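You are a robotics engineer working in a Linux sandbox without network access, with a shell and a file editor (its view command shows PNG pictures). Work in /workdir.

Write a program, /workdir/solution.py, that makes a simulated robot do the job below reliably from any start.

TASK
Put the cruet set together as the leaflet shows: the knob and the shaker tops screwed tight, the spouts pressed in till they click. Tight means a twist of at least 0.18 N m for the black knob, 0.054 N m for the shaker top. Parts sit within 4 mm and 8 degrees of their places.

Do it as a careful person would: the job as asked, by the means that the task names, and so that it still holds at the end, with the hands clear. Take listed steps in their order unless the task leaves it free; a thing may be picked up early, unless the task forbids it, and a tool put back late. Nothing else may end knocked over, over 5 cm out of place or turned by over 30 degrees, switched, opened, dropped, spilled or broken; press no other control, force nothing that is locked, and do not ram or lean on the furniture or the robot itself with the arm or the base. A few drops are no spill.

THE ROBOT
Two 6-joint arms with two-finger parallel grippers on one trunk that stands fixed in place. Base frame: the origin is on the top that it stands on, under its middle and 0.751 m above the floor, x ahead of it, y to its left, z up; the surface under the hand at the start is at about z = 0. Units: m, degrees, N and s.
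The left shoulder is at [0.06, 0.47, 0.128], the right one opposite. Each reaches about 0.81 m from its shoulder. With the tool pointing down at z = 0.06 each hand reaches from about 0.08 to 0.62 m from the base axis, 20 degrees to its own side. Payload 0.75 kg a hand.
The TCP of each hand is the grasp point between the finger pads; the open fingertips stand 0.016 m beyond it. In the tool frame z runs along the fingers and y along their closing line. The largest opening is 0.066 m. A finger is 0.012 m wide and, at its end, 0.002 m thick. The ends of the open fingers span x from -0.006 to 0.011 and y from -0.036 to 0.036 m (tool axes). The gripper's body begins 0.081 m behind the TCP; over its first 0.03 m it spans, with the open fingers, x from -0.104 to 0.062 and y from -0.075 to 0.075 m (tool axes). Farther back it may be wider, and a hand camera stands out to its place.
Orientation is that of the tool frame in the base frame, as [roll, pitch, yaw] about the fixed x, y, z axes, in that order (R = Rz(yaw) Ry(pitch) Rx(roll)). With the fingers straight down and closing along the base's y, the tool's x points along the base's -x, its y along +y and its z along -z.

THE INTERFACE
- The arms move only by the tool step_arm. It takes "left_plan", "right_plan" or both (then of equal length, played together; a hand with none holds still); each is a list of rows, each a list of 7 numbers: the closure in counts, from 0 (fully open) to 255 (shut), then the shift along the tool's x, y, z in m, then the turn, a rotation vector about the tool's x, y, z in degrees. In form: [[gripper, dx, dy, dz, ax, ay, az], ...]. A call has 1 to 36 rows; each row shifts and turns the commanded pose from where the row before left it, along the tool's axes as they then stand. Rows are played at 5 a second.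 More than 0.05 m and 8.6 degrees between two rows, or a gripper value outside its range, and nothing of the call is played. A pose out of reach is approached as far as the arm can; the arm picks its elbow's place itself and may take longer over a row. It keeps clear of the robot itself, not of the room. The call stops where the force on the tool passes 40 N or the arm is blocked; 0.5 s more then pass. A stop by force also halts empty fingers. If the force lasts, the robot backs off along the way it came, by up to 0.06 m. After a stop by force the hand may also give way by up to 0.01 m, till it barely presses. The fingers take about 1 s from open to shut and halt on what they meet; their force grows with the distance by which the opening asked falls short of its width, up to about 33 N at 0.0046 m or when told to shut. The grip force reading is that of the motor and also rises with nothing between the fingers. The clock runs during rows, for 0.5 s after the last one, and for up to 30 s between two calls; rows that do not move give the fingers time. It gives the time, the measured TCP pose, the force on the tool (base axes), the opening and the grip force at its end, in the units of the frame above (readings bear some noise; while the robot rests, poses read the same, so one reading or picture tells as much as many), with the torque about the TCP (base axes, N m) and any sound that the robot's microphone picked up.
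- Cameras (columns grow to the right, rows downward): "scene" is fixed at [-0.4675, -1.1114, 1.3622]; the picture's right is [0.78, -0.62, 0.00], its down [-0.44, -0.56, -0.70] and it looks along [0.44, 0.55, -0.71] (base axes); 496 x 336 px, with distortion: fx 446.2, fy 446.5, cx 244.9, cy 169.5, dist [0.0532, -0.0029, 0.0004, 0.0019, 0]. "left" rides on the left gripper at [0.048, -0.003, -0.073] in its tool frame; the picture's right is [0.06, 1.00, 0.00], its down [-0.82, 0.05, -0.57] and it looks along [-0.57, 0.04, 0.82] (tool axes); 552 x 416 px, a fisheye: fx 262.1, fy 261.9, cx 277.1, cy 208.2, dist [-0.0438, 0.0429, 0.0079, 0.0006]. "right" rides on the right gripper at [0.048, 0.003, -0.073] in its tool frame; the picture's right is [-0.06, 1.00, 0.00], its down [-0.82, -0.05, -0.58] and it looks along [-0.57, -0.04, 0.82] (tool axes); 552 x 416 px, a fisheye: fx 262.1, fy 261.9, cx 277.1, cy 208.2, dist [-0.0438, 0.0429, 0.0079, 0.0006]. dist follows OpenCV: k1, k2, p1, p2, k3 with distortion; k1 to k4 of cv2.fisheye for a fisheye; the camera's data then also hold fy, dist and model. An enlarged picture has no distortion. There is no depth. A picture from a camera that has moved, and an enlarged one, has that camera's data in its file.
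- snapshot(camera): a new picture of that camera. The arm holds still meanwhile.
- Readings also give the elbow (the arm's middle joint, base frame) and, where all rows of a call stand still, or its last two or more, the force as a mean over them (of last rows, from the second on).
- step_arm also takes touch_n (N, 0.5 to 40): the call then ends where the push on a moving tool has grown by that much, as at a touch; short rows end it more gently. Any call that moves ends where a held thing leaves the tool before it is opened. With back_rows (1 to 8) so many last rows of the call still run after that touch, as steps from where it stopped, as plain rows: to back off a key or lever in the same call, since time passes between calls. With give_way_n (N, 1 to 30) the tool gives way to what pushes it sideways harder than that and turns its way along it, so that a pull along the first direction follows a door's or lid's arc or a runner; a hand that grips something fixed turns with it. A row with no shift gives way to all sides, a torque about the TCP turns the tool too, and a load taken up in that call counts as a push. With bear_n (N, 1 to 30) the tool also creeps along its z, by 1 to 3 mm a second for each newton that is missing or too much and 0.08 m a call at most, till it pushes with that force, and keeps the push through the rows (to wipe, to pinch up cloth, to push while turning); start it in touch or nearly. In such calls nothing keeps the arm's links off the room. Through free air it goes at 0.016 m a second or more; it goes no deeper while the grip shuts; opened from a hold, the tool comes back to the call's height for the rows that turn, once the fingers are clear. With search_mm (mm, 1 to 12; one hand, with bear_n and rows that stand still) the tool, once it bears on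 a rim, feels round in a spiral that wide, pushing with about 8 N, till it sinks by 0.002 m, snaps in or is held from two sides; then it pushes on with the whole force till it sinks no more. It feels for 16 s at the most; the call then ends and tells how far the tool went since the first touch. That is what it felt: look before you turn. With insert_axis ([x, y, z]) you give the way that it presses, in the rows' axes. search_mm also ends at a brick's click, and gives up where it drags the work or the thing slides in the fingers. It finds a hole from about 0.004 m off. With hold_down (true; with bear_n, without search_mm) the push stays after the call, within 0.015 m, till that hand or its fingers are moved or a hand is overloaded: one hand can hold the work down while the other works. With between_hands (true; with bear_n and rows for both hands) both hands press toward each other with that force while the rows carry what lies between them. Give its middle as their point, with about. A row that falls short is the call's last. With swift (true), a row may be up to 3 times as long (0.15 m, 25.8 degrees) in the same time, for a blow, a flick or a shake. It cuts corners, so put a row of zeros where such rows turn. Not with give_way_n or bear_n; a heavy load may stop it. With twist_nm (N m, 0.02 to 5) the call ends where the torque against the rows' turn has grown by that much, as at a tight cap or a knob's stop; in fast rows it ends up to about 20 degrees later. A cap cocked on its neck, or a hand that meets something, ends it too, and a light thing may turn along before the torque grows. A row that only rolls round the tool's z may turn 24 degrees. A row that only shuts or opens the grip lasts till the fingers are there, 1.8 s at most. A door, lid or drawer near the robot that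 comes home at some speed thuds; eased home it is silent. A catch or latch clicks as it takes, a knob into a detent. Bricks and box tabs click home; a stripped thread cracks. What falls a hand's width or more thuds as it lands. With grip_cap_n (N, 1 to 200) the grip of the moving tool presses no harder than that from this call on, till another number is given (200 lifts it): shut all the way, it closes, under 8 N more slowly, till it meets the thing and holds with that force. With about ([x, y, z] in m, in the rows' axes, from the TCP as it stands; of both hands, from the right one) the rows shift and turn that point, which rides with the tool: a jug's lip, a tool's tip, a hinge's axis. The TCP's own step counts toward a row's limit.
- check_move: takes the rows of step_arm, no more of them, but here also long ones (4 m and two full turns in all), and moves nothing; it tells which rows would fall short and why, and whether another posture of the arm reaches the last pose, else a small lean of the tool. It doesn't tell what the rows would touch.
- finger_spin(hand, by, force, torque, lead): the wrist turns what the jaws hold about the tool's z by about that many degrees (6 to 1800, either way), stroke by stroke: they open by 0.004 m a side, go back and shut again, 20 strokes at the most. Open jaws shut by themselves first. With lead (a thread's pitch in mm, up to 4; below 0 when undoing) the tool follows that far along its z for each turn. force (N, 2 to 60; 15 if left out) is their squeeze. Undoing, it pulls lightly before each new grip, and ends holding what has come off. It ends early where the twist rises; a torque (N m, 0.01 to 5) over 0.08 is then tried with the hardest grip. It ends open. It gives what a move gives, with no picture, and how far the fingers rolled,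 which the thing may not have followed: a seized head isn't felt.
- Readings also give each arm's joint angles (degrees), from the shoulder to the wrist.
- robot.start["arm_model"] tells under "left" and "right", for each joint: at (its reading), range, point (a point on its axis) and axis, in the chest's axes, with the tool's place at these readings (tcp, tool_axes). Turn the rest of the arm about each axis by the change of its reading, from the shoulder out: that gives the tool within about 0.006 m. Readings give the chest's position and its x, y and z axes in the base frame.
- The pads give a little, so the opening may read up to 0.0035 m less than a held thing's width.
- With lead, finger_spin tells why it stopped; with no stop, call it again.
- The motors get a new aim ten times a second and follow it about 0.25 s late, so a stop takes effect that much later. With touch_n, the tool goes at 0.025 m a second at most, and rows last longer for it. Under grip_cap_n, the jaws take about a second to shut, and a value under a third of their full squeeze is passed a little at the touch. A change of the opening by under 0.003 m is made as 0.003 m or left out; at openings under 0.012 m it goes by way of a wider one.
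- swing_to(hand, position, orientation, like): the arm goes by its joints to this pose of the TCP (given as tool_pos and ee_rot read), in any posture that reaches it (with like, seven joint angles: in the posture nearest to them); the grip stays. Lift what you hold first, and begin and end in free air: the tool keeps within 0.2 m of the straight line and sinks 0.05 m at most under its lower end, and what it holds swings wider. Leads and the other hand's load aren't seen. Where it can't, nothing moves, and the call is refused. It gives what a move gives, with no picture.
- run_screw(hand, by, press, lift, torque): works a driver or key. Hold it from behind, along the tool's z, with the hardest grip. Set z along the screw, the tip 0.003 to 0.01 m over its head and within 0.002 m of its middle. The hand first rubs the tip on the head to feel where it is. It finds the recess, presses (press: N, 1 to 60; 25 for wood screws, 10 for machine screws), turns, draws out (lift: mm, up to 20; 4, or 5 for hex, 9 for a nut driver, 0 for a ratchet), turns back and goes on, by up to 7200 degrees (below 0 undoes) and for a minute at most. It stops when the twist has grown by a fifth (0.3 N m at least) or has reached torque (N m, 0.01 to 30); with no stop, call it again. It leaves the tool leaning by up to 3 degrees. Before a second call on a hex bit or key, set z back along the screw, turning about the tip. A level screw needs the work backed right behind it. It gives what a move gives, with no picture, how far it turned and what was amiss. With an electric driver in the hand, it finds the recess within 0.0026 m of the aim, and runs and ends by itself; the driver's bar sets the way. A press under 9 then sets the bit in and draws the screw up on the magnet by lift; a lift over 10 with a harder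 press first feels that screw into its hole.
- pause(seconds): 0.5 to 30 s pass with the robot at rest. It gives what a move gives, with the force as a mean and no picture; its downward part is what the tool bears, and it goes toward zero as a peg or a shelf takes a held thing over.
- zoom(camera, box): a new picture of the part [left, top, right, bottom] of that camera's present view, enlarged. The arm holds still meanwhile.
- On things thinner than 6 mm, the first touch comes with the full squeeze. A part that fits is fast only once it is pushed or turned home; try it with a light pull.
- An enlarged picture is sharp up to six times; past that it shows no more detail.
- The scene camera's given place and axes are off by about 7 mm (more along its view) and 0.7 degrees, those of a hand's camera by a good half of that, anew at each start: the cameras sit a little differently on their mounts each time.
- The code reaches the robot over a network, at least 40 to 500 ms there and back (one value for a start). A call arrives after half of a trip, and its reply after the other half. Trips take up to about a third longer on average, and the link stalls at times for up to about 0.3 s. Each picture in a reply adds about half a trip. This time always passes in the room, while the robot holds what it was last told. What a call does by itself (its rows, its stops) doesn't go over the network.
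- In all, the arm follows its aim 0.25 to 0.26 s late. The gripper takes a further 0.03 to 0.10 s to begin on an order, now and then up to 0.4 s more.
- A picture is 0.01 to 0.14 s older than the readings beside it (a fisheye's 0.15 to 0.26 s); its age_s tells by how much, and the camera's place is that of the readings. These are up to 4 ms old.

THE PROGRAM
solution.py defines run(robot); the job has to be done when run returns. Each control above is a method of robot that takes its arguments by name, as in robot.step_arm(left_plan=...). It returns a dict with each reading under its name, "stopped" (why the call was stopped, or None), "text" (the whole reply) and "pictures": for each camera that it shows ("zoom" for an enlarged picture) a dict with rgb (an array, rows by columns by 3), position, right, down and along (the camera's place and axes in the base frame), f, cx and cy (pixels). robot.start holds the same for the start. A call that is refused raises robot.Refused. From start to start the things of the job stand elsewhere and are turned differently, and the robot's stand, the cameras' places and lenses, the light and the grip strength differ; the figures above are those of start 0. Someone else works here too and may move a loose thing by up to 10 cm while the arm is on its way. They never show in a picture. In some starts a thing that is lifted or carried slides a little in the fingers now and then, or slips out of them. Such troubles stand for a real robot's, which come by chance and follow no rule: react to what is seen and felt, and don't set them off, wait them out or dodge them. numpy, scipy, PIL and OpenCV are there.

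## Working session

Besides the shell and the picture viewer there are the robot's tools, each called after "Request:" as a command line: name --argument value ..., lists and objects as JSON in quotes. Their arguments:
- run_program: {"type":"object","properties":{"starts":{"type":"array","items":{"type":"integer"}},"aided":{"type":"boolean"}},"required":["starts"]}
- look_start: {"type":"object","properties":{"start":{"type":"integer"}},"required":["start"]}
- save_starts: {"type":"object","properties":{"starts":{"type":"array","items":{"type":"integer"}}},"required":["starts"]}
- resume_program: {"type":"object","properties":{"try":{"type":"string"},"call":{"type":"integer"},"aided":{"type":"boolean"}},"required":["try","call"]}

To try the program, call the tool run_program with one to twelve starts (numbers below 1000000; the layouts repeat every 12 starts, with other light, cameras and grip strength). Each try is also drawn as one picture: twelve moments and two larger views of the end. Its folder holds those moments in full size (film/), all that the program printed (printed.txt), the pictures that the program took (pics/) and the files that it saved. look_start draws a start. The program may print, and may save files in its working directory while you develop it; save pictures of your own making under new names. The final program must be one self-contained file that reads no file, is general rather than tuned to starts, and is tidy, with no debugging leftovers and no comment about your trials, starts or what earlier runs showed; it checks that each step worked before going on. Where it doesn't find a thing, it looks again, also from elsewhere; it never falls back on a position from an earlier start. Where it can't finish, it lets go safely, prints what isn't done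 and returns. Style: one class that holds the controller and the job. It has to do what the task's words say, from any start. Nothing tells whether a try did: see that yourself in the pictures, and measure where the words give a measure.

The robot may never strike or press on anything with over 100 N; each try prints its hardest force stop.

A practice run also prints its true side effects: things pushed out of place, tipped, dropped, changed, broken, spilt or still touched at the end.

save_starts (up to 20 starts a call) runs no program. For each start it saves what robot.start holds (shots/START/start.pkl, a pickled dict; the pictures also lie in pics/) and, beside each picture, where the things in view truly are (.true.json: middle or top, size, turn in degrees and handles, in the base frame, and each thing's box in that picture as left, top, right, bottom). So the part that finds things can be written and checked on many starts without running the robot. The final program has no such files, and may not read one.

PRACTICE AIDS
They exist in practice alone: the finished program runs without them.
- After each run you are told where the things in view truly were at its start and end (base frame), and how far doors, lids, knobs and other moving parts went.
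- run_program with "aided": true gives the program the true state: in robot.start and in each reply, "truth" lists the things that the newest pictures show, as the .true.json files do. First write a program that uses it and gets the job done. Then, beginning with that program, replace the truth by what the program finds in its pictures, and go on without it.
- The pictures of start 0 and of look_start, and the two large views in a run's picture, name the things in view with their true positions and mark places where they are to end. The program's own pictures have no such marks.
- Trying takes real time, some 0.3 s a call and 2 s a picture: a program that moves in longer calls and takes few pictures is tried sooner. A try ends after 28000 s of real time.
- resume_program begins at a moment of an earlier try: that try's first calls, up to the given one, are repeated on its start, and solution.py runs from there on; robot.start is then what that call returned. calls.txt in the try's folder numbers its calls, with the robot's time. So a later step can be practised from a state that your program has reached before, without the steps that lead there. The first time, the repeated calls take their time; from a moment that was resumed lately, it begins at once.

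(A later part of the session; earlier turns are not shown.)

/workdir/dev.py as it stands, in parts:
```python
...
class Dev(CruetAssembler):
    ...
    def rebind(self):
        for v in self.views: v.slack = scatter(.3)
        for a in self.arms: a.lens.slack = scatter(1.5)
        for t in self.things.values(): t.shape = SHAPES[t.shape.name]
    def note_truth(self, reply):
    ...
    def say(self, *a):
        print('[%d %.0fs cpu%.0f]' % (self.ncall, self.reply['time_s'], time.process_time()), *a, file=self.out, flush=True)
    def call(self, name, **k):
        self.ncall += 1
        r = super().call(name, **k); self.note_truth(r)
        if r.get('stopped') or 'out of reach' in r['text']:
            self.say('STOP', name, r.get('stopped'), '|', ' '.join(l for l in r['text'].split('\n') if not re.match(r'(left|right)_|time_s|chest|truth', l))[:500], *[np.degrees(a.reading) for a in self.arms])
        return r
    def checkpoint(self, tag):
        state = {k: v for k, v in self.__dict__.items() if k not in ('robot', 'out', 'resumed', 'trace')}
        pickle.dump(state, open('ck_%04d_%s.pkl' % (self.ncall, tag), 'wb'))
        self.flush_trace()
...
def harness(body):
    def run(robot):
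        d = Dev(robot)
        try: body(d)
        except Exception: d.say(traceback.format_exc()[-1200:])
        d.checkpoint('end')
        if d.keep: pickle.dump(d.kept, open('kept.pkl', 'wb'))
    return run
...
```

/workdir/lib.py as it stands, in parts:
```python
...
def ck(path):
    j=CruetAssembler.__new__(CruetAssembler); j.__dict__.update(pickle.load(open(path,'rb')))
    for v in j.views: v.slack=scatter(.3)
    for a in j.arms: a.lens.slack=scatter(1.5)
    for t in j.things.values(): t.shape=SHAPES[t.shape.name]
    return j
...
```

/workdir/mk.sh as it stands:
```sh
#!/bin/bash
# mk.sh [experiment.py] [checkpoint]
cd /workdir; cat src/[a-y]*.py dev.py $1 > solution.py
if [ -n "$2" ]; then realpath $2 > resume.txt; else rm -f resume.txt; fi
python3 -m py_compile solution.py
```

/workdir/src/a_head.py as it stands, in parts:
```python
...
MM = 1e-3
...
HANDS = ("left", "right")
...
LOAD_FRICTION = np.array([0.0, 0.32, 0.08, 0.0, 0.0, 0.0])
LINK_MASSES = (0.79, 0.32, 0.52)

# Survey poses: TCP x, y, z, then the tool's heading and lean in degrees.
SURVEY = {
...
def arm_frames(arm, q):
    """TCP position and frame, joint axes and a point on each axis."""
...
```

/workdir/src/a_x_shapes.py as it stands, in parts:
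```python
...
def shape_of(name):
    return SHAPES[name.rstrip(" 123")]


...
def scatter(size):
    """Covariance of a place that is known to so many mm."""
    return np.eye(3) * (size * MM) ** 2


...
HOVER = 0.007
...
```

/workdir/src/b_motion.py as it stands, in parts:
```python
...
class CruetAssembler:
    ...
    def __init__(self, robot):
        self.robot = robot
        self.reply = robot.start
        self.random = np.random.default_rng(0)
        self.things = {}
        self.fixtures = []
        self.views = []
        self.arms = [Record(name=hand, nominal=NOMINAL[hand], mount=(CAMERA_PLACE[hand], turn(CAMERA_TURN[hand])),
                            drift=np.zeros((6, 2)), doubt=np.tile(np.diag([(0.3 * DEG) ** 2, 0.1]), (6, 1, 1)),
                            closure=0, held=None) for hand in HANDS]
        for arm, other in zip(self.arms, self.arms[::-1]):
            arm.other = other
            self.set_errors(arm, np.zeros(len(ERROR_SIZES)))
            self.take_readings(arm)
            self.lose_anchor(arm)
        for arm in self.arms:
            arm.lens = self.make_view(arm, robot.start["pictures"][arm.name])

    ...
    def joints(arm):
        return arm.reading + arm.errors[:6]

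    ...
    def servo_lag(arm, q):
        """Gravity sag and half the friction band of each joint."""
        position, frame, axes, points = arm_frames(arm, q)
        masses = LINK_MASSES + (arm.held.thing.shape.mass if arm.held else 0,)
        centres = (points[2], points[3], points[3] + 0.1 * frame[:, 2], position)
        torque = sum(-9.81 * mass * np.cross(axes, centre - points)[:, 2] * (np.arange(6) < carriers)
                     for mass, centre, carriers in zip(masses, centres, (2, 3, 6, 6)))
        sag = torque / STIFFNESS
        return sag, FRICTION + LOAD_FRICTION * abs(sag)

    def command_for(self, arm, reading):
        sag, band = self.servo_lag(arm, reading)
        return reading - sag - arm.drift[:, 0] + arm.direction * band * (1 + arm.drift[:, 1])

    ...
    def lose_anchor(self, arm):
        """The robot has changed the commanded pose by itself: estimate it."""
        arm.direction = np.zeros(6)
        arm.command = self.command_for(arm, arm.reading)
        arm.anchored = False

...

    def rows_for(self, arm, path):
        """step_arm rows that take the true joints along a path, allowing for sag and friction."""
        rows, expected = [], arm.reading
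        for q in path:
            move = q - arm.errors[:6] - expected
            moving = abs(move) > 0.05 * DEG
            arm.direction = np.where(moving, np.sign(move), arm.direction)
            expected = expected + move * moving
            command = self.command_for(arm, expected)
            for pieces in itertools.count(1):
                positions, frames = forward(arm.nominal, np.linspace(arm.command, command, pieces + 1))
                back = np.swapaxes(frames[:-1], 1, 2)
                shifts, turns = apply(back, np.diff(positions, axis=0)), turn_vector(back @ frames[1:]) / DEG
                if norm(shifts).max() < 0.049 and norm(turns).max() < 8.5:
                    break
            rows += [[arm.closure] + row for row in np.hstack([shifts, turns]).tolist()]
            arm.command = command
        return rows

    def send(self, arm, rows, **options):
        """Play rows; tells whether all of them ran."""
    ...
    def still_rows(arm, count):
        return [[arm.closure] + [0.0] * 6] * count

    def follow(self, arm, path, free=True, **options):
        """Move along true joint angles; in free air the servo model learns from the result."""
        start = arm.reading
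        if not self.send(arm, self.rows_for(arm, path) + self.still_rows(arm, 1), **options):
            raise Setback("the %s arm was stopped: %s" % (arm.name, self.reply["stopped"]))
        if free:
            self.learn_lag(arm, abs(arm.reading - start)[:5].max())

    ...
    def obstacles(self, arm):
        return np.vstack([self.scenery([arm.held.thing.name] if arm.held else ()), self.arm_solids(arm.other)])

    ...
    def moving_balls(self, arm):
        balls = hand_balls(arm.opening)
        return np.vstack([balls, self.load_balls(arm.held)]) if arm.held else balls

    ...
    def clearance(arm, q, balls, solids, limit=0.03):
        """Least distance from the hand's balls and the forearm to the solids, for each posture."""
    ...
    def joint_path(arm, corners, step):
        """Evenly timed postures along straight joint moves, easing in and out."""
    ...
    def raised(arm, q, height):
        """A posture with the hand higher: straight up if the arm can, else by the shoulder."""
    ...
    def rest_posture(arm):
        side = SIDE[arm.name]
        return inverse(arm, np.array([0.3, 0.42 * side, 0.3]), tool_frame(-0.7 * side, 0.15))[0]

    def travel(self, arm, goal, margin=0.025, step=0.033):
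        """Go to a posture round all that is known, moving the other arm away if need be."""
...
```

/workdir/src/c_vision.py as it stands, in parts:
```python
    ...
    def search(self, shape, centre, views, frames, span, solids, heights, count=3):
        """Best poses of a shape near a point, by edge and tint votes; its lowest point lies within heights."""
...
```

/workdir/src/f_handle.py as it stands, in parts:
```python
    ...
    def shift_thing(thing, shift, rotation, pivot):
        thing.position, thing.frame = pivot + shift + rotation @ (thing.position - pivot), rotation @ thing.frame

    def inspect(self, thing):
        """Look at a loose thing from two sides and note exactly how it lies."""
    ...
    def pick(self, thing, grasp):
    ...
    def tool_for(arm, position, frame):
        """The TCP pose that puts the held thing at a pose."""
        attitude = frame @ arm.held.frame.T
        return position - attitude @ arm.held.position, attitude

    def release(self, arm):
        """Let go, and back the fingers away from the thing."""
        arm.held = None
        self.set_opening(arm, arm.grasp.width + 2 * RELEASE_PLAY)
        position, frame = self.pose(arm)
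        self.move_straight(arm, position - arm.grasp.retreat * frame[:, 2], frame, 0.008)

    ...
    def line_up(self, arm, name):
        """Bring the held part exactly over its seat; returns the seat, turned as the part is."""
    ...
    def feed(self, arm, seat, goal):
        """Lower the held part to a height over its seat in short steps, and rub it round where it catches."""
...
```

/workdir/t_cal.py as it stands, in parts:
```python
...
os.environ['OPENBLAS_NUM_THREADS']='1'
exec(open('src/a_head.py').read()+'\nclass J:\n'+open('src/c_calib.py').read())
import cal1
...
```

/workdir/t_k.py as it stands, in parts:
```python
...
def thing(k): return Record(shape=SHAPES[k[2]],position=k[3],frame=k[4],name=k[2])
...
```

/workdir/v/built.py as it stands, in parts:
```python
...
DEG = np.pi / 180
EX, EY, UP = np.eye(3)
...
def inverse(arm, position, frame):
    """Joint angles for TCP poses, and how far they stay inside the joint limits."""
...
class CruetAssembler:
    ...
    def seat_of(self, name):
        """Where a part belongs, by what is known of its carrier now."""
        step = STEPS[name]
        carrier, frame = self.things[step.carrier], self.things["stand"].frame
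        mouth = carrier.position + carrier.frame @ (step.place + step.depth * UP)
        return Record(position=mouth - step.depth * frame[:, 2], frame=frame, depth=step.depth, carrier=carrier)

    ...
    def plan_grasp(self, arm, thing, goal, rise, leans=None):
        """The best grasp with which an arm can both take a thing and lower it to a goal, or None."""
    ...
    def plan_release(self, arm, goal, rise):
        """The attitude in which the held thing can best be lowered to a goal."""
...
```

View /workdir/start0/pics/000_scene.png

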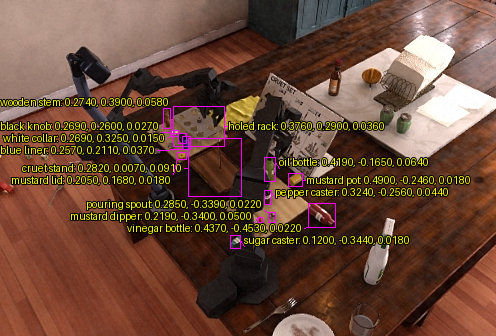

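```bash
cd /workdir && cat rect.py | head -30; ls /tmp/*.png 2>/dev/null; ls runs/022_start0; tail -30 runs/022_start0/out.txt; cat shots/0/pics/000_right.true.json | head -c 2500
```

```text
import pickle,cv2,numpy as np
from cam import *
def ortho(p,O,U,V,ur,vr,res,grid=0.01,gain=1.0):
    u=np.arange(ur[0],ur[1],res); v=np.arange(vr[1],vr[0],-res)
    X=np.array(O)+u[None,:,None]*np.array(U)+v[:,None,None]*np.array(V)
    uv=proj(p,(X-p['C'])@p['R']).astype(np.float32)
    im=cv2.remap(p['rgb'][:,:,::-1],uv[...,0],uv[...,1],cv2.INTER_CUBIC)
    im=(255*np.clip(im/255.*gain,0,1)**0.7).astype(np.uint8)
    if grid:
        o=im.copy()
        for k in np.arange(np.ceil(ur[0]/grid),ur[1]/grid):
            x=int(round((k*grid-ur[0])/res)); cv2.line(o,(x,0),(x,len(v)),(255,255,0) if k else (0,0,255),1)
        for k in np.arange(np.ceil(vr[0]/grid),vr[1]/grid):
            y=int(round((vr[1]-k*grid)/res)); cv2.line(o,(0,y),(len(u),y),(255,255,0) if k else (0,0,255),1)
        im=cv2.addWeighted(im,.75,o,.25,0)
        for k in np.arange(np.ceil(ur[0]/grid),ur[1]/grid): cv2.putText(im,'%d'%round(k*grid*1000),(int((k*grid-ur[0])/res)-8,10),0,.3,(0,255,255),1)
        for k in np.arange(np.ceil(vr[0]/grid),vr[1]/grid): cv2.putText(im,'%d'%round(k*grid*1000),(0,int((vr[1]-k*grid)/res)+3),0,.3,(0,255,255),1)
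    return im
def hcat(ims):
    h=max(i.shape[0] for i in ims); return np.hstack([np.pad(i,((0,h-i.shape[0]),(0,2),(0,0))) for i in ims])
def vcat(ims):
    w=max(i.shape[1] for i in ims); return np.vstack([np.pad(i,((0,2),(0,w-i.shape[1]),(0,0))) for i in ims])
calls.txt
ck_0206_regrip0.pkl
ck_0215_regrip1.pkl
ck_0224_regrip2.pkl
ck_0233_regrip3.pkl
ck_0247_regrip4.pkl
ck_0269_regrip5.pkl
ck_0296_regrip6.pkl
ck_0307_end.pkl
film
film.png
kept.pkl
out.txt
pics
printed.txt
solution.py
trace0.jpg
trace1.jpg
[259 471s cpu2] turned 1794 h -0.3 read 0.8 lag 0.32 T [-0.03, 0.05, 0.03] F [3.5, -5.7, 11.4] [5.97 0.69]
[260 473s cpu2] turned 1818 h -0.4 read 0.7 lag 0.57 T [-0.07, 0.01, 0.04] F [2.0, -3.1, 2.4] [6.09 0.26]
[261 474s cpu2] turned 1842 h -0.5 read 0.7 lag 0.12 T [-0.14, 0.08, 0.08] F [2.0, -1.1, 0.7] [ 5.42 -0.49]
[262 475s cpu2] turned 1848 h -0.5 read 0.5 lag 0.63 T [-0.18, 0.14, 0.05] F [5.1, -8.2, 8.6] [ 5.54 -0.69]
[264 477s cpu2] turned 1872 h -0.6 read 0.4 lag 0.38 T [-0.24, 0.17, 0.03] F [0.9, 0.2, 0.8] [ 4.51 -1.17]
[269 490s cpu2] regrip tcp [270.27   7.92 192.55] roll -162 w 32.7 F [3.9, -6.9, 1.5] T [0.09, 0.09, -0.03] 
[270 491s cpu2] turned 1896 h -0.7 read -1.3 lag 0.46 T [-0.14, -0.21, 0.01] F [-3.4, 7.6, 1.0] [2.37 1.58]
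[271 493s cpu2] turned 1920 h -0.8 read -1.4 lag 0.20 T [-0.2, -0.17, 0.03] F [-1.7, 5.1, -0.8] [2.51 1.77]
[272 494s cpu2] turned 1944 h -0.9 read -1.2 lag 0.44 T [-0.18, -0.03, 0.06] F [1.3, 0.2, 0.3] [2.05 2.23]
[273 496s cpu2] turned 1968 h -1.0 read -1.3 lag 0.49 T [-0.21, 0.09, 0.03] F [1.7, -1.1, -0.8] [2.29 2.12]
[274 497s cpu2] turned 1992 h -1.1 read -1.3 lag 0.23 T [-0.23, -0.02, 0.04] F [1.3, -3.2, -0.4] [2.46 2.22]
[275 499s cpu2] turned 2016 h -1.2 read -1.5 lag 0.23 T [0.13, 0.09, 0.01] F [3.1, -5.3, 3.7] [2.66 2.13]
[276 500s cpu2] turned 2040 h -1.3 read -1.7 lag 0.23 T [0.1, 0.2, 0.02] F [3.5, -4.8, 2.6] [2.4  2.15]
[277 501s cpu2] turned 2064 h -1.4 read -1.8 lag 0.32 T [-0.09, -0.17, 0.03] F [1.9, -0.6, 0.4] [2.32 1.95]
[278 503s cpu2] turned 2088 h -1.5 read -1.9 lag 0.36 T [-0.19, -0.22, 0.04] F [1.1, 0.0, 0.5] [2.34 1.7 ]
[279 504s cpu2] turned 2112 h -1.6 read -2.0 lag 0.63 T [0.32, 0.16, 0.03] F [2.4, -5.1, 2.7] [2.18 1.54]
[280 506s cpu2] turned 2136 h -1.7 read -2.1 lag 0.48 T [-0.4, -0.11, 0.05] F [-2.7, 7.5, 0.6] [1.95 1.47]
[281 507s cpu2] turned 2160 h -1.8 read -2.0 lag 1.06 T [-0.16, -0.04, 0.1] F [0.1, 4.0, 0.6] [1.74 1.43]
[282 508s cpu2] turned 2166 h -1.9 read -2.0 lag 0.97 T [0.33, 0.0, 0.16] F [0.7, 0.1, 11.8] [1.79 1.36]
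[284 510s cpu2] turned 2172 h -1.9 read -2.0 lag 1.66 T [-0.12, 0.07, 0.22] F [-1.7, 8.5, 0.0] [1.73 1.33]
[286 511s cpu2] turned 2178 h -1.9 read -2.2 lag 2.37 T [-0.24, 0.08, 0.36] F [-2.1, 6.3, 0.4] [1.93 1.19]
[288 512s cpu2] turned 2184 h -1.9 read -2.1 lag 3.28 T [0.11, -0.01, 0.48] F [3.0, -4.6, 2.0] [1.89 1.24]
[290 513s cpu2] turned 2190 h -2.0 read -2.2 lag 2.89 T [0.06, 0.06, 0.37] F [2.9, -2.9, 1.2] [1.71 1.46]
[296 526s cpu2] regrip tcp [269.11   7.43 191.83] roll -161 w 32.7 F [2.1, -5.4, 2.5] T [0.04, 0.14, -0.03] 
[297 527s cpu2] turned 2214 h -2.1 read -2.0 lag 2.54 T [-0.12, -0.06, 0.41] F [-3.4, 5.6, 0.0] [1.14 0.24]
[298 528s cpu2] turned 2220 h -2.1 read -1.9 lag 3.03 T [0.07, 0.11, 0.42] F [1.7, -6.1, 2.8] [ 0.76 -0.11]
[300 530s cpu2] turned 2226 h -2.1 read -2.1 lag 2.11 T [0.07, 0.05, 0.31] F [1.4, -5.3, 2.6] [ 0.83 -0.28]
[302 531s cpu2] turned 2232 h -2.1 read -2.1 lag 2.22 T [-0.06, -0.12, 0.36] F [-2.8, 6.8, 0.3] [-0.3   0.23]
[304 532s cpu2] turned 2238 h -2.2 read -2.2 lag 2.19 T [0.11, 0.11, 0.32] F [-2.2, 3.5, 10.6] [-1.23 -0.74]
[306 534s cpu2] turned 2244 h -2.2 read -2.1 lag 2.19 T [-0.07, 0.0, 0.3] F [-1.1, -2.2, 1.2] [-2.91 -1.56]
{"time_s": 0.0, "things": [{"name": "cruet stand", "centre": [0.282, 0.007, 0.091], "size": [0.24, 0.15, 0.182], "yaw": -92.0, "tilt": 0, "foot_top_z": [0.0, 0.182], "box": [371, 13, 539, 143]}, {"name": "holed rack", "centre": [0.376, 0.29, 0.036], "size": [0.224, 0.134, 0.052], "yaw": -90.0, "tilt": 0, "foot_top_z": [0.01, 0.062], "box": [492, 91, 584, 182]}, {"name": "wooden stem", "centre": [0.274, 0.39, 0.058], "size": [0.022, 0.021, 0.095], "yaw": -90.0, "tilt": 0, "foot_top_z": [0.01, 0.105]}, {"name": "white collar", "centre": [0.269, 0.325, 0.015], "size": [0.032, 0.03, 0.01], "yaw": -90.0, "tilt":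 0, "foot_top_z": [0.01, 0.02], "box": [556, 84, 575, 108]}, {"name": "oil bottle", "centre": [0.419, -0.165, 0.064], "size": [0.044, 0.044, 0.108], "yaw": 56.0, "tilt": 0, "foot_top_z": [0.01, 0.118], "box": [346, 142, 375, 165]}, {"name": "vinegar bottle", "centre": [0.437, -0.453, 0.022], "size": [0.044, 0.044, 0.108], "yaw": -177.0, "tilt": 90, "foot_top_z": [-0.004, 0.047], "box": [188, 161, 223, 191]}, {"name": "salt caster", "centre": [0.339, -0.18, 0.044], "size": [0.036, 0.036, 0.067], "yaw": -75.0, "tilt": 0, "foot_top_z": [0.01, 0.077], "box": [341, 95, 376, 129]}, {"name": "pepper caster", "centre": [0.324, -0.256, 0.044], "size": [0.036, 0.036, 0.067], "yaw": 153.0, "tilt": 0, "foot_top_z": [0.01, 0.077], "box": [291, 86, 322, 119]}, {"name": "sugar caster", "centre": [0.12, -0.344, 0.018], "size": [0.036, 0.036, 0.067], "yaw": -87.0, "tilt": 90, "foot_top_z": [-0.003, 0.038], "box": [208, -57, 251, -3]}, {"name": "mustard pot", "centre": [0.49, -0.246, 0.018], "size": [0.036, 0.036, 0.046], "yaw": -88.0, "tilt": 90, "foot_top_z": [-0.006, 0.042], "box": [301, 179, 323, 212]}, {"name": "blue liner", "centre": [0.257, 0.211, 0.037], "size": [0.028, 0.028, 0.054], "yaw": 113.0, "tilt": 0, "foot_top_z": [0.01, 0.064], "box": [525, 68, 564, 101]}, {"name": "mustard lid", "centre": [0.205, 0.168, 0.018], "size": [0.032, 0.03, 0.016], "yaw": -93.0, "tilt": 0, "foot_top_z": [0.01, 0.026], "box": [517, 37, 541, 67]}, {"name": "mustard dipper", "centre": [0.219, -0.34, 0.05], "size": [0.015, 0.015, 0.044], "yaw": -90.0, "tilt": 0, "foot_top_z": [0.028, 0.072], "box": [227, 25, 242, 38]}, {"name": "black knob", "centre": [0.269, 0.26, 0.027], "size": [0.034, 0.034, 0.034], "yaw": -90.0, "tilt": 0, "foot_top_z": [0.01, 0.044], "box": [539, 78, 567, 108]}, {"name": "pouring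 spout", "centre": [0.285, -0.339, 0.022], "size": [0.025, 0.025, 0.048], "yaw": 
```

View /workdir/runs/022_start0/film.png

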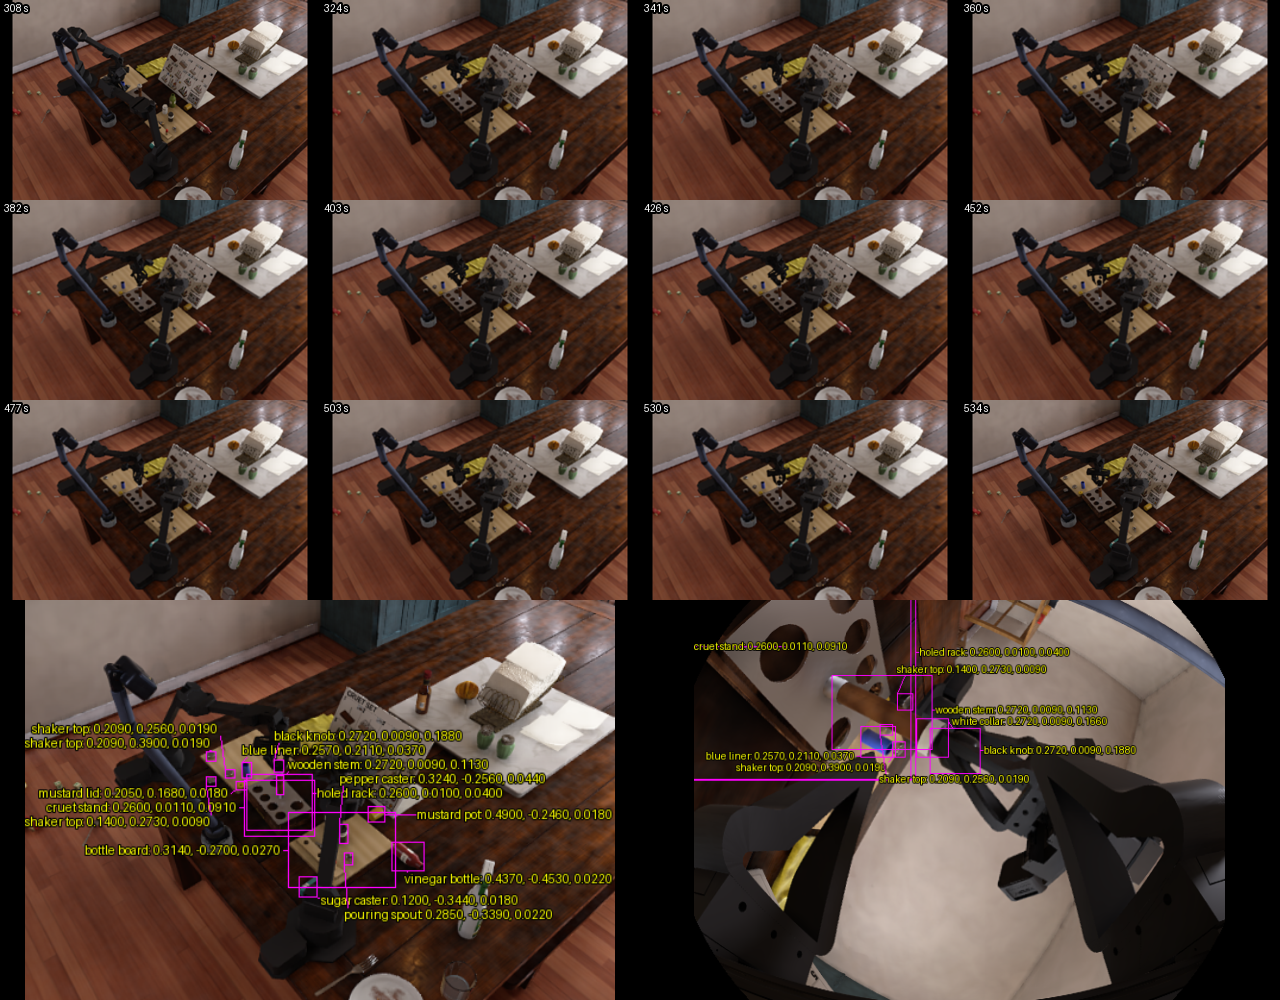

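```bash
cd /workdir && python3 - <<'E'
import re
p='src/b_motion.py'; s=open(p).read()
s=s.replace("closure=0, held=None) for hand in HANDS]","closure=0, held=None, push=0.0) for hand in HANDS]")
s=s.replace('''        """Gravity sag and half the friction band of each joint."""
        position, frame, axes, points = arm_frames(arm, q)
        masses = LINK_MASSES + (arm.held.thing.shape.mass if arm.held else 0,)''','''        """Sag of each joint under gravity and the tool's downward push, and half its friction band."""
        position, frame, axes, points = arm_frames(arm, q)
        masses = LINK_MASSES + ((arm.held.thing.shape.mass if arm.held else 0) - arm.push / 9.81,)''')
s=s.replace('''    def rows_for(self, arm, path):
        """step_arm rows that take the true joints along a path, allowing for sag and friction."""
        rows, expected = [], arm.reading
        for q in path:
''','''    def rows_for(self, arm, path, push):
        """step_arm rows that take the true joints along a path, allowing for sag and friction."""
        rows, expected = [], arm.reading
        for q in path:
            arm.push += np.clip(push - arm.push, -2 * PUSH_RATE, PUSH_RATE)
''')
s=s.replace('''    def follow(self, arm, path, free=True, **options):
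        """Move along true joint angles; in free air the servo model learns from the result."""
        start = arm.reading
        if not self.send(arm, self.rows_for(arm, path) + self.still_rows(arm, 1), **options):''','''    def follow(self, arm, path, free=True, push=0.0):
        """Move along true joint angles, pushing down with so many newtons; in free air the servo model learns."""
        start = arm.reading
        if not self.send(arm, self.rows_for(arm, path, push) + self.still_rows(arm, 1)):''')
s=s.replace('''        arm.direction = np.zeros(6)
        arm.command = self.command_for(arm, arm.reading)
        arm.anchored = False''','''        arm.direction, arm.push = np.zeros(6), 0.0
        arm.command = self.command_for(arm, arm.reading)
        arm.anchored = False''')
open(p,'w').write(s)
p='src/a_head.py'; s=open(p).read()
s=s.replace("LINK_MASSES = (0.79, 0.32, 0.52)\n","LINK_MASSES = (0.79, 0.32, 0.52)\nPUSH_RATE = 2.5\n")
open(p,'w').write(s)
p='dev.py'; s=open(p).read()
s=s.replace("        for a in self.arms: a.lens.slack = scatter(1.5)\n","        for a in self.arms: a.lens.slack = scatter(1.5); a.__dict__.setdefault('push', 0.0)\n        self.__dict__.setdefault('fitted', [])\n")
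s=s.replace("""        if r.get('stopped') or""","""        snd = [l for l in r['text'].split('\\n') if re.search('sound|click|thud|crack|microph|heard', l, re.I)]
        if snd: self.say('SOUND', snd, [k for k in r if not re.match('left|right', k)])
        if r.get('stopped') or""")
open(p,'w').write(s)
p='lib.py'; s=open(p).read()
s=s.replace("    for a in j.arms: a.lens.slack=scatter(1.5)\n","    for a in j.arms: a.lens.slack=scatter(1.5); a.__dict__.setdefault('push', 0.0)\n    j.__dict__.setdefault('fitted', [])\n")
open(p,'w').write(s)
E
cat >> src/f_handle.py <<'E'

    def locate_set(self):
        """Measure again where the stand is, with all that is on it."""
        base = self.things["rack" if "rack" in self.fitted else "stand"]
        position, frame = base.position, base.frame
        self.inspect(base)
        for name in self.fitted:
            if name != base.name:
                self.shift_thing(self.things[name], base.position - position, base.frame @ frame.T, position)
E
cat > x4.py <<'E'
def best_grasp(d, t, seat, rise, leans=None):
    G = [g for g in (d.plan_grasp(a, t, seat, rise, leans) for a in d.arms) if g]
    return max(G, key=lambda g: g.merit) if G else None
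def put(d, name, goal=0.0, leans=None, let_go=True):
    t = d.things[name]; d.say('=====', name); d.inspect(t); seat = d.seat_of(name)
    g = best_grasp(d, t, seat, seat.depth + HOVER, leans); arm = g.arm
    d.pick(t, g); d.checkpoint(name[:3] + name[-1] + '_held')
    seat = d.line_up(arm, name); d.feed(arm, seat, goal)
    if let_go: done(d, arm, name)
    return arm, seat
def done(d, arm, name):
    t = d.things[name]; d.release(arm); s = d.seat_of(name); t.position, t.frame = s.position, s.frame; d.fitted.append(name); d.checkpoint(name[:3] + name[-1] + '_done')
def add(d, name, c):
    d.things[name] = Record(name=name, shape=shape_of(name), position=np.array(c) - shape_of(name).middle, frame=np.eye(3))
def body(d):
    L, R = d.arms
    d.fitted = ['stand', 'rack', 'stem', 'collar']; done(d, L, 'knob'); d.travel(L, d.rest_posture(L))
    d.locate_set(); d.say(d.things['rack'].position / MM, d.things['rack'].frame[:, 0])
    add(d, 'spout 1', (.285, -.339, .022)); add(d, 'spout 2', (.251, -.241, .022))
    put(d, 'oil'); put(d, 'vinegar')
run = harness(body)
E
./mk.sh x4.py runs/022_start0/ck_0307_end.pkl; tail -3 runs/022_start0/calls.txt
```

```text
305 532.4 s zoom
306 533.5 s step_arm
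307 533.6 s zoom
```

Request:
resume_program --try "022_start0" --call 307

```text
start 0: the program ran to its end; ended at 639 s after 51 calls; force stops 0; side effects: cruet vinegar is still touched; picture: runs/023_start0/film.png
truly, at the start (base frame, m): cruet stand middle [0.282, 0.007, 0.091], turned -92.0 degrees; holed rack middle [0.376, 0.29, 0.036], turned -90.0 degrees; wooden stem middle [0.274, 0.39, 0.058], turned -90.0 degrees; white collar middle [0.269, 0.325, 0.015], turned -90.0 degrees; oil bottle middle [0.419, -0.165, 0.064], turned 56.0 degrees; vinegar bottle middle [0.437, -0.453, 0.022], turned -177.0 degrees; salt caster middle [0.339, -0.18, 0.044], turned -75.0 degrees; pepper caster middle [0.324, -0.256, 0.044], turned 153.0 degrees; sugar caster middle [0.12, -0.344, 0.018], turned -87.0 degrees; mustard pot middle [0.49, -0.246, 0.018], turned -88.0 degrees; blue liner middle [0.257, 0.211, 0.037], turned 113.0 degrees; mustard lid middle [0.205, 0.168, 0.018], turned -93.0 degrees; mustard dipper middle [0.219, -0.34, 0.05], turned -90.0 degrees; black knob middle [0.269, 0.26, 0.027], turned -90.0 degrees; pouring spout middle [0.285, -0.339, 0.022], turned -114.0 degrees; pouring spout middle [0.251, -0.241, 0.022], turned 102.0 degrees
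truly, at the end (base frame, m): cruet stand middle [0.26, 0.011, 0.091], turned -95.0 degrees; holed rack middle [0.26, 0.01, 0.04], turned -95.0 degrees; wooden stem middle [0.272, 0.009, 0.113], turned 153.0 degrees; white collar middle [0.272, 0.009, 0.166], turned -79.0 degrees; oil bottle middle [0.298, 0.076, 0.068], turned -5.0 degrees; vinegar bottle middle [0.436, -0.452, 0.047], turned -177.0 degrees; salt caster middle [0.339, -0.18, 0.044], turned -75.0 degrees; pepper caster middle [0.324, -0.256, 0.044], turned 153.0 degrees; sugar caster middle [0.12, -0.344, 0.018], turned -87.0 degrees; mustard pot middle [0.49, -0.246, 0.018], turned -88.0 degrees; blue liner middle [0.257, 0.211, 0.037], turned 114.0 degrees; mustard lid middle [0.205, 0.168, 0.018], turned -93.0 degrees; mustard dipper middle [0.219, -0.34, 0.05], turned -90.0 degrees; black knob middle [0.272, 0.009, 0.188], turned -134.0 degrees; pouring spout middle [0.278, -0.336, 0.022], turned 159.0 degrees; pouring spout middle [0.258, -0.24, 0.022], turned 15.0 degrees
```

```bash
cd /workdir && cat runs/023_start0/out.txt | cut -c1-220; ls runs/023_start0
```

```text
[314 552s cpu1]    inspect rack merit 0.37 sup 0.44 tint 0.70 d [1.43 1.45 0.25] tilt 0.1
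[314 552s cpu1] [266.56   8.21  13.81] [ 1.  -0.1 -0. ]
[314 552s cpu1] ===== oil
[318 560s cpu1]    inspect oil merit 0.60 sup 0.78 tint 0.61 d [-0.18  0.03  1.03] tilt 0.1
[318 560s cpu2] pick oil left lean -45 h 52 touch 19 merit 2.59 z [ 0.18 -0.68 -0.71]
[323 580s cpu3]    pick oil sup 0.80 n 77 d [-0.87  0.81 -0.34] rot [ 0.01  0.27 -0.  ] sh [0.] sd [0.33 0.47 0.57]
[326 584s cpu3]   steer 3 [ 1.2   0.61 -0.14]
[327 586s cpu3]   steer 1 [ 0.33  0.36 -0.4 ]
[330 589s cpu3]    check_grip oil sup 0.75 n 54 d [-0.22 -0.26 -0.43] rot [ 0.   -0.31  0.  ] sh [0.1] sd [0.37 0.43 0.53]
[330 589s cpu3]   width 43.0 force 18.8
[332 594s cpu3]    check_grip oil sup 0.77 n 54 d [-0.4  -0.26 -0.05] rot [ 0.13 -0.18 -0.  ] sh [0.1] sd [0.4  0.39 0.54]
[334 595s cpu3]    register rack sup 0.80 n 24 d [ 0.  0. -0.] rot [-0.  0.  0.] sh [2.2] sd [0.01 0.01 0.01]
[334 595s cpu3]    sight_in oil sup 0.67 n 19 d [-1.68 -1.6   0.59] rot [-0.17  0.01  0.  ] sh [0.2] sd [0.45 0.54 2.92]
[337 600s cpu3]    register rack sup 0.73 n 86 d [ 0. -0. -0.] rot [-0. -0.  0.] sh [2.1] sd [0.01 0.01 0.01]
[337 600s cpu3]    sight_in oil sup 0.80 n 126 d [-1.64 -0.79  1.19] rot [-0.5  -0.14  0.  ] sh [0.2 0.1 0.6] sd [0.28 0.42 0.26]
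[339 602s cpu3]   steer 2 [0.01 0.12 0.33]
[340 604s cpu3]   lower to 27.3 short 0.9 off [-0.41 -0.3 ] F [-0.2, 0.1, 0.5]
[341 605s cpu3]   lower to 19.2 short 1.2 off [-1.43 -1.16] F [0.1, -0.1, 0.4]
[342 607s cpu3]   lower to 11.4 short 0.1 off [-0.47 -0.46] F [0.2, 0.1, -0.4]
[343 608s cpu3]   lower to -2.4 short 2.6 off [-0.22 -0.05] F [0.2, 1.7, 3.4]
[345 612s cpu3] ===== vinegar
[349 621s cpu3]    inspect vinegar merit 0.66 sup 0.78 tint 0.73 d [ 0.6  -0.52 -1.04] tilt 89.5
[349 621s cpu4] pick vinegar right lean -30 h 52 touch 24 merit 2.87 z [-0.03  0.86 -0.51]
[352 627s cpu4]    pick vinegar sup 0.73 n 65 d [-0.71 -0.8  -0.56] rot [ 0.45  0.01 -0.23] sh [0.1] sd [0.35 0.86 0.37]
[353 628s cpu4]   steer 1 [0.13 0.87 1.11]
[354 630s cpu4]   steer 1 [ 0.08 -0.4  -1.4 ]
[357 633s cpu4]    check_grip vinegar sup 0.74 n 58 d [-0.15  0.38 -0.21] rot [-0.   -0.   -0.17] sh [0.1] sd [0.4  0.58 0.51]
[357 633s cpu4]   width 42.8 force 19.6
[358 639s cpu5] Traceback (most recent call last):
  File "solution.py", line 1947, in run
    try: body(d)
         ~~~~^^^
  File "solution.py", line 1979, in body
    put(d, 'oil'); put(d, 'vinegar')
                   ~~~^^^^^^^^^^^^^^
  File "solution.py", line 1967, in put
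    seat = d.line_up(arm, name); d.feed(arm, seat, goal)
  File "solution.py", line 1791, in line_up
    self.carry(arm, seat.position + rise * UP, seat.frame)
    ~~~~~~~~~~^^^^^^^^^^^^^^^^^^^^^^^^^^^^^^^^^^^^^^^^^^^^
  File "solution.py", line 1732, in carry
    self.travel(arm, goal, 0.02, 0.026)
    ~~~~~~~~~~~^^^^^^^^^^^^^^^^^^^^^^^^
  File "solution.py", line 892, in travel
    raise Setback("no free way for the %s arm" % arm.name)
<run_path>.Setback: no free way for the right arm

calls.txt
ck_0309_knob_done.pkl
ck_0330_oill_held.pkl
ck_0345_oill_done.pkl
ck_0357_vinr_held.pkl
ck_0358_end.pkl
film
film.png
kept.pkl
out.txt
pics
printed.txt
solution.py
trace0.jpg
```

View /workdir/runs/023_start0/trace0.jpg

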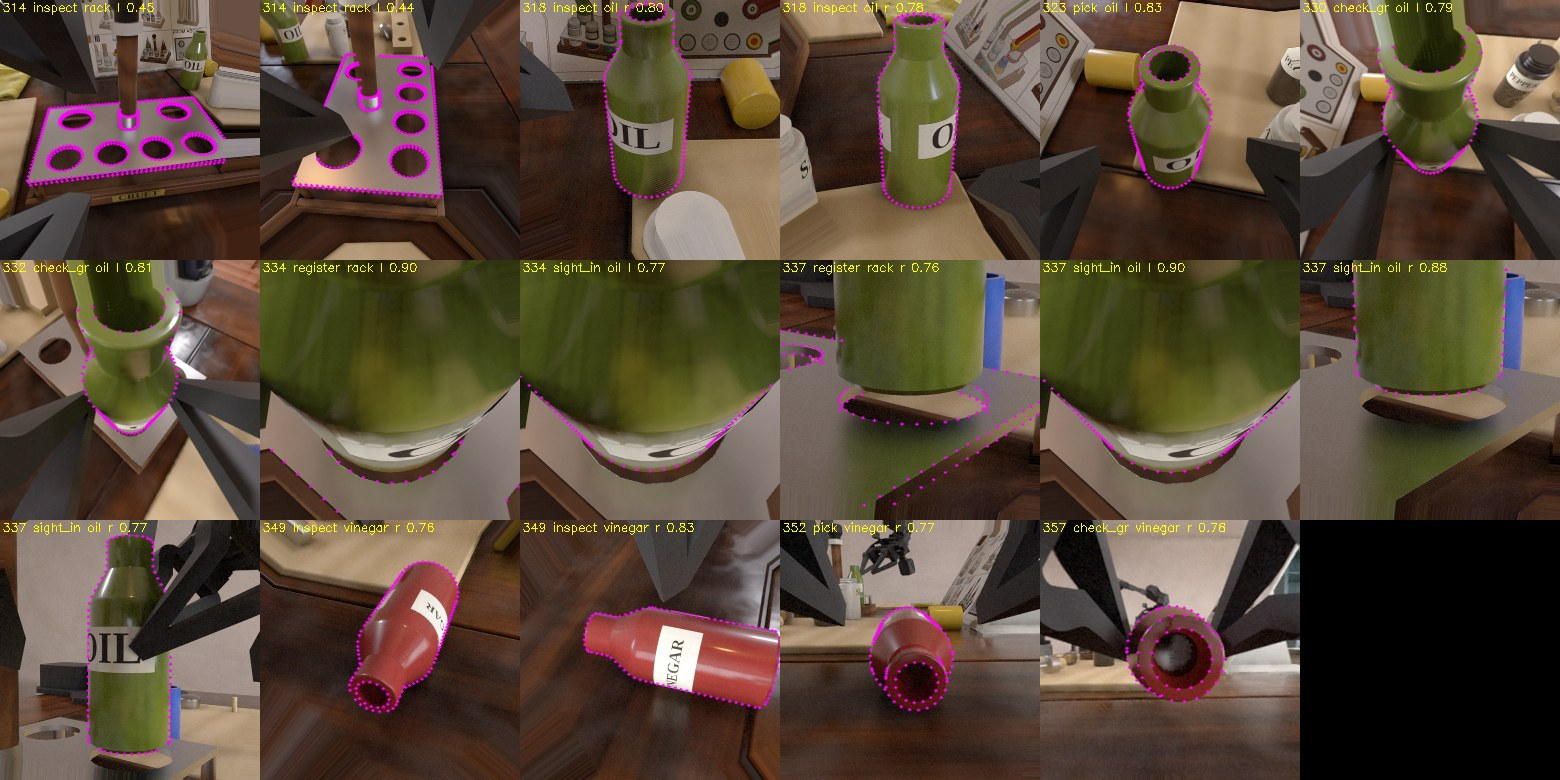

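```bash
cd /workdir && cat > t_r.py <<'E'
from lib import *
j=ck('runs/023_start0/ck_0358_end.pkl'); arm=j.arms[1]
seat=j.seat_of('vinegar'); seat.frame=j.plan_release(arm,seat,seat.depth+HOVER)
tool,att=j.tool_for(arm,seat.position+(seat.depth+HOVER)*UP,seat.frame)
above,slack=inverse(arm,tool+np.array([[.018],[.009],[0]])*UP,np.array([att]*3)); goal=above[np.argmax(slack>0)]
print(j.joints(arm)/DEG,goal/DEG,slack/DEG,att[:,2],att[:,0])
b,s=j.moving_balls(arm),j.obstacles(arm); print(len(b),len(s))
print(j.clearance(arm,np.array([j.joints(arm),goal]+[j.raised(arm,goal,h) for h in (.03,.06,.11,.19)]),b,s)/MM)
print(np.array([j.raised(arm,goal,h) for h in (.03,.06,.11,.19)])/DEG)
print(j.clearance(arm,np.array([j.raised(arm,j.joints(arm),h) for h in (.03,.06,.11,.19)]),b,s)/MM)
P=j.joint_path(arm,[j.raised(arm,j.joints(arm),.19),j.raised(arm,goal,.19)],.012); t=time.time(); c=j.clearance(arm,P,b,s); print(len(P),time.time()-t,(c/MM).round())
E
python3 t_r.py
```

```text
[ -23.27   28.12  105.3    52.28   85.49 -139.04] [  72.19   10.    100.51  -30.36   54.2  -112.38] [40.2  38.82 37.46] [ 0.47  0.16 -0.87] [0.82 0.29 0.5 ]
161 60
[24.75 10.35  9.13 16.1  22.4  30.  ]
[[  72.25    8.25   96.9   -28.63   58.9  -115.49]
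 [  72.31    7.     92.7   -27.24   63.74 -118.35]
 [  72.4     6.1    84.28  -25.59   72.13 -122.73]
 [  72.55    8.25   65.97  -24.36   86.86 -129.51]]
[30. 30. 30. 30.]
53 0.001333475112915039 [30. 30. 30. 30. 30. 30. 30. 30. 30. 30. 30. 30. 30. 30. 30. 30. 30. 30. 30. 30. 30. 30. 30. 30. 30. 30. 30. 30. 30. 30. 30. 30. 30. 30. 30. 30. 30. 30. 30. 30. 30. 30. 30. 30. 30. 30. 30.
 30. 30. 30. 30. 30. 30.]
```

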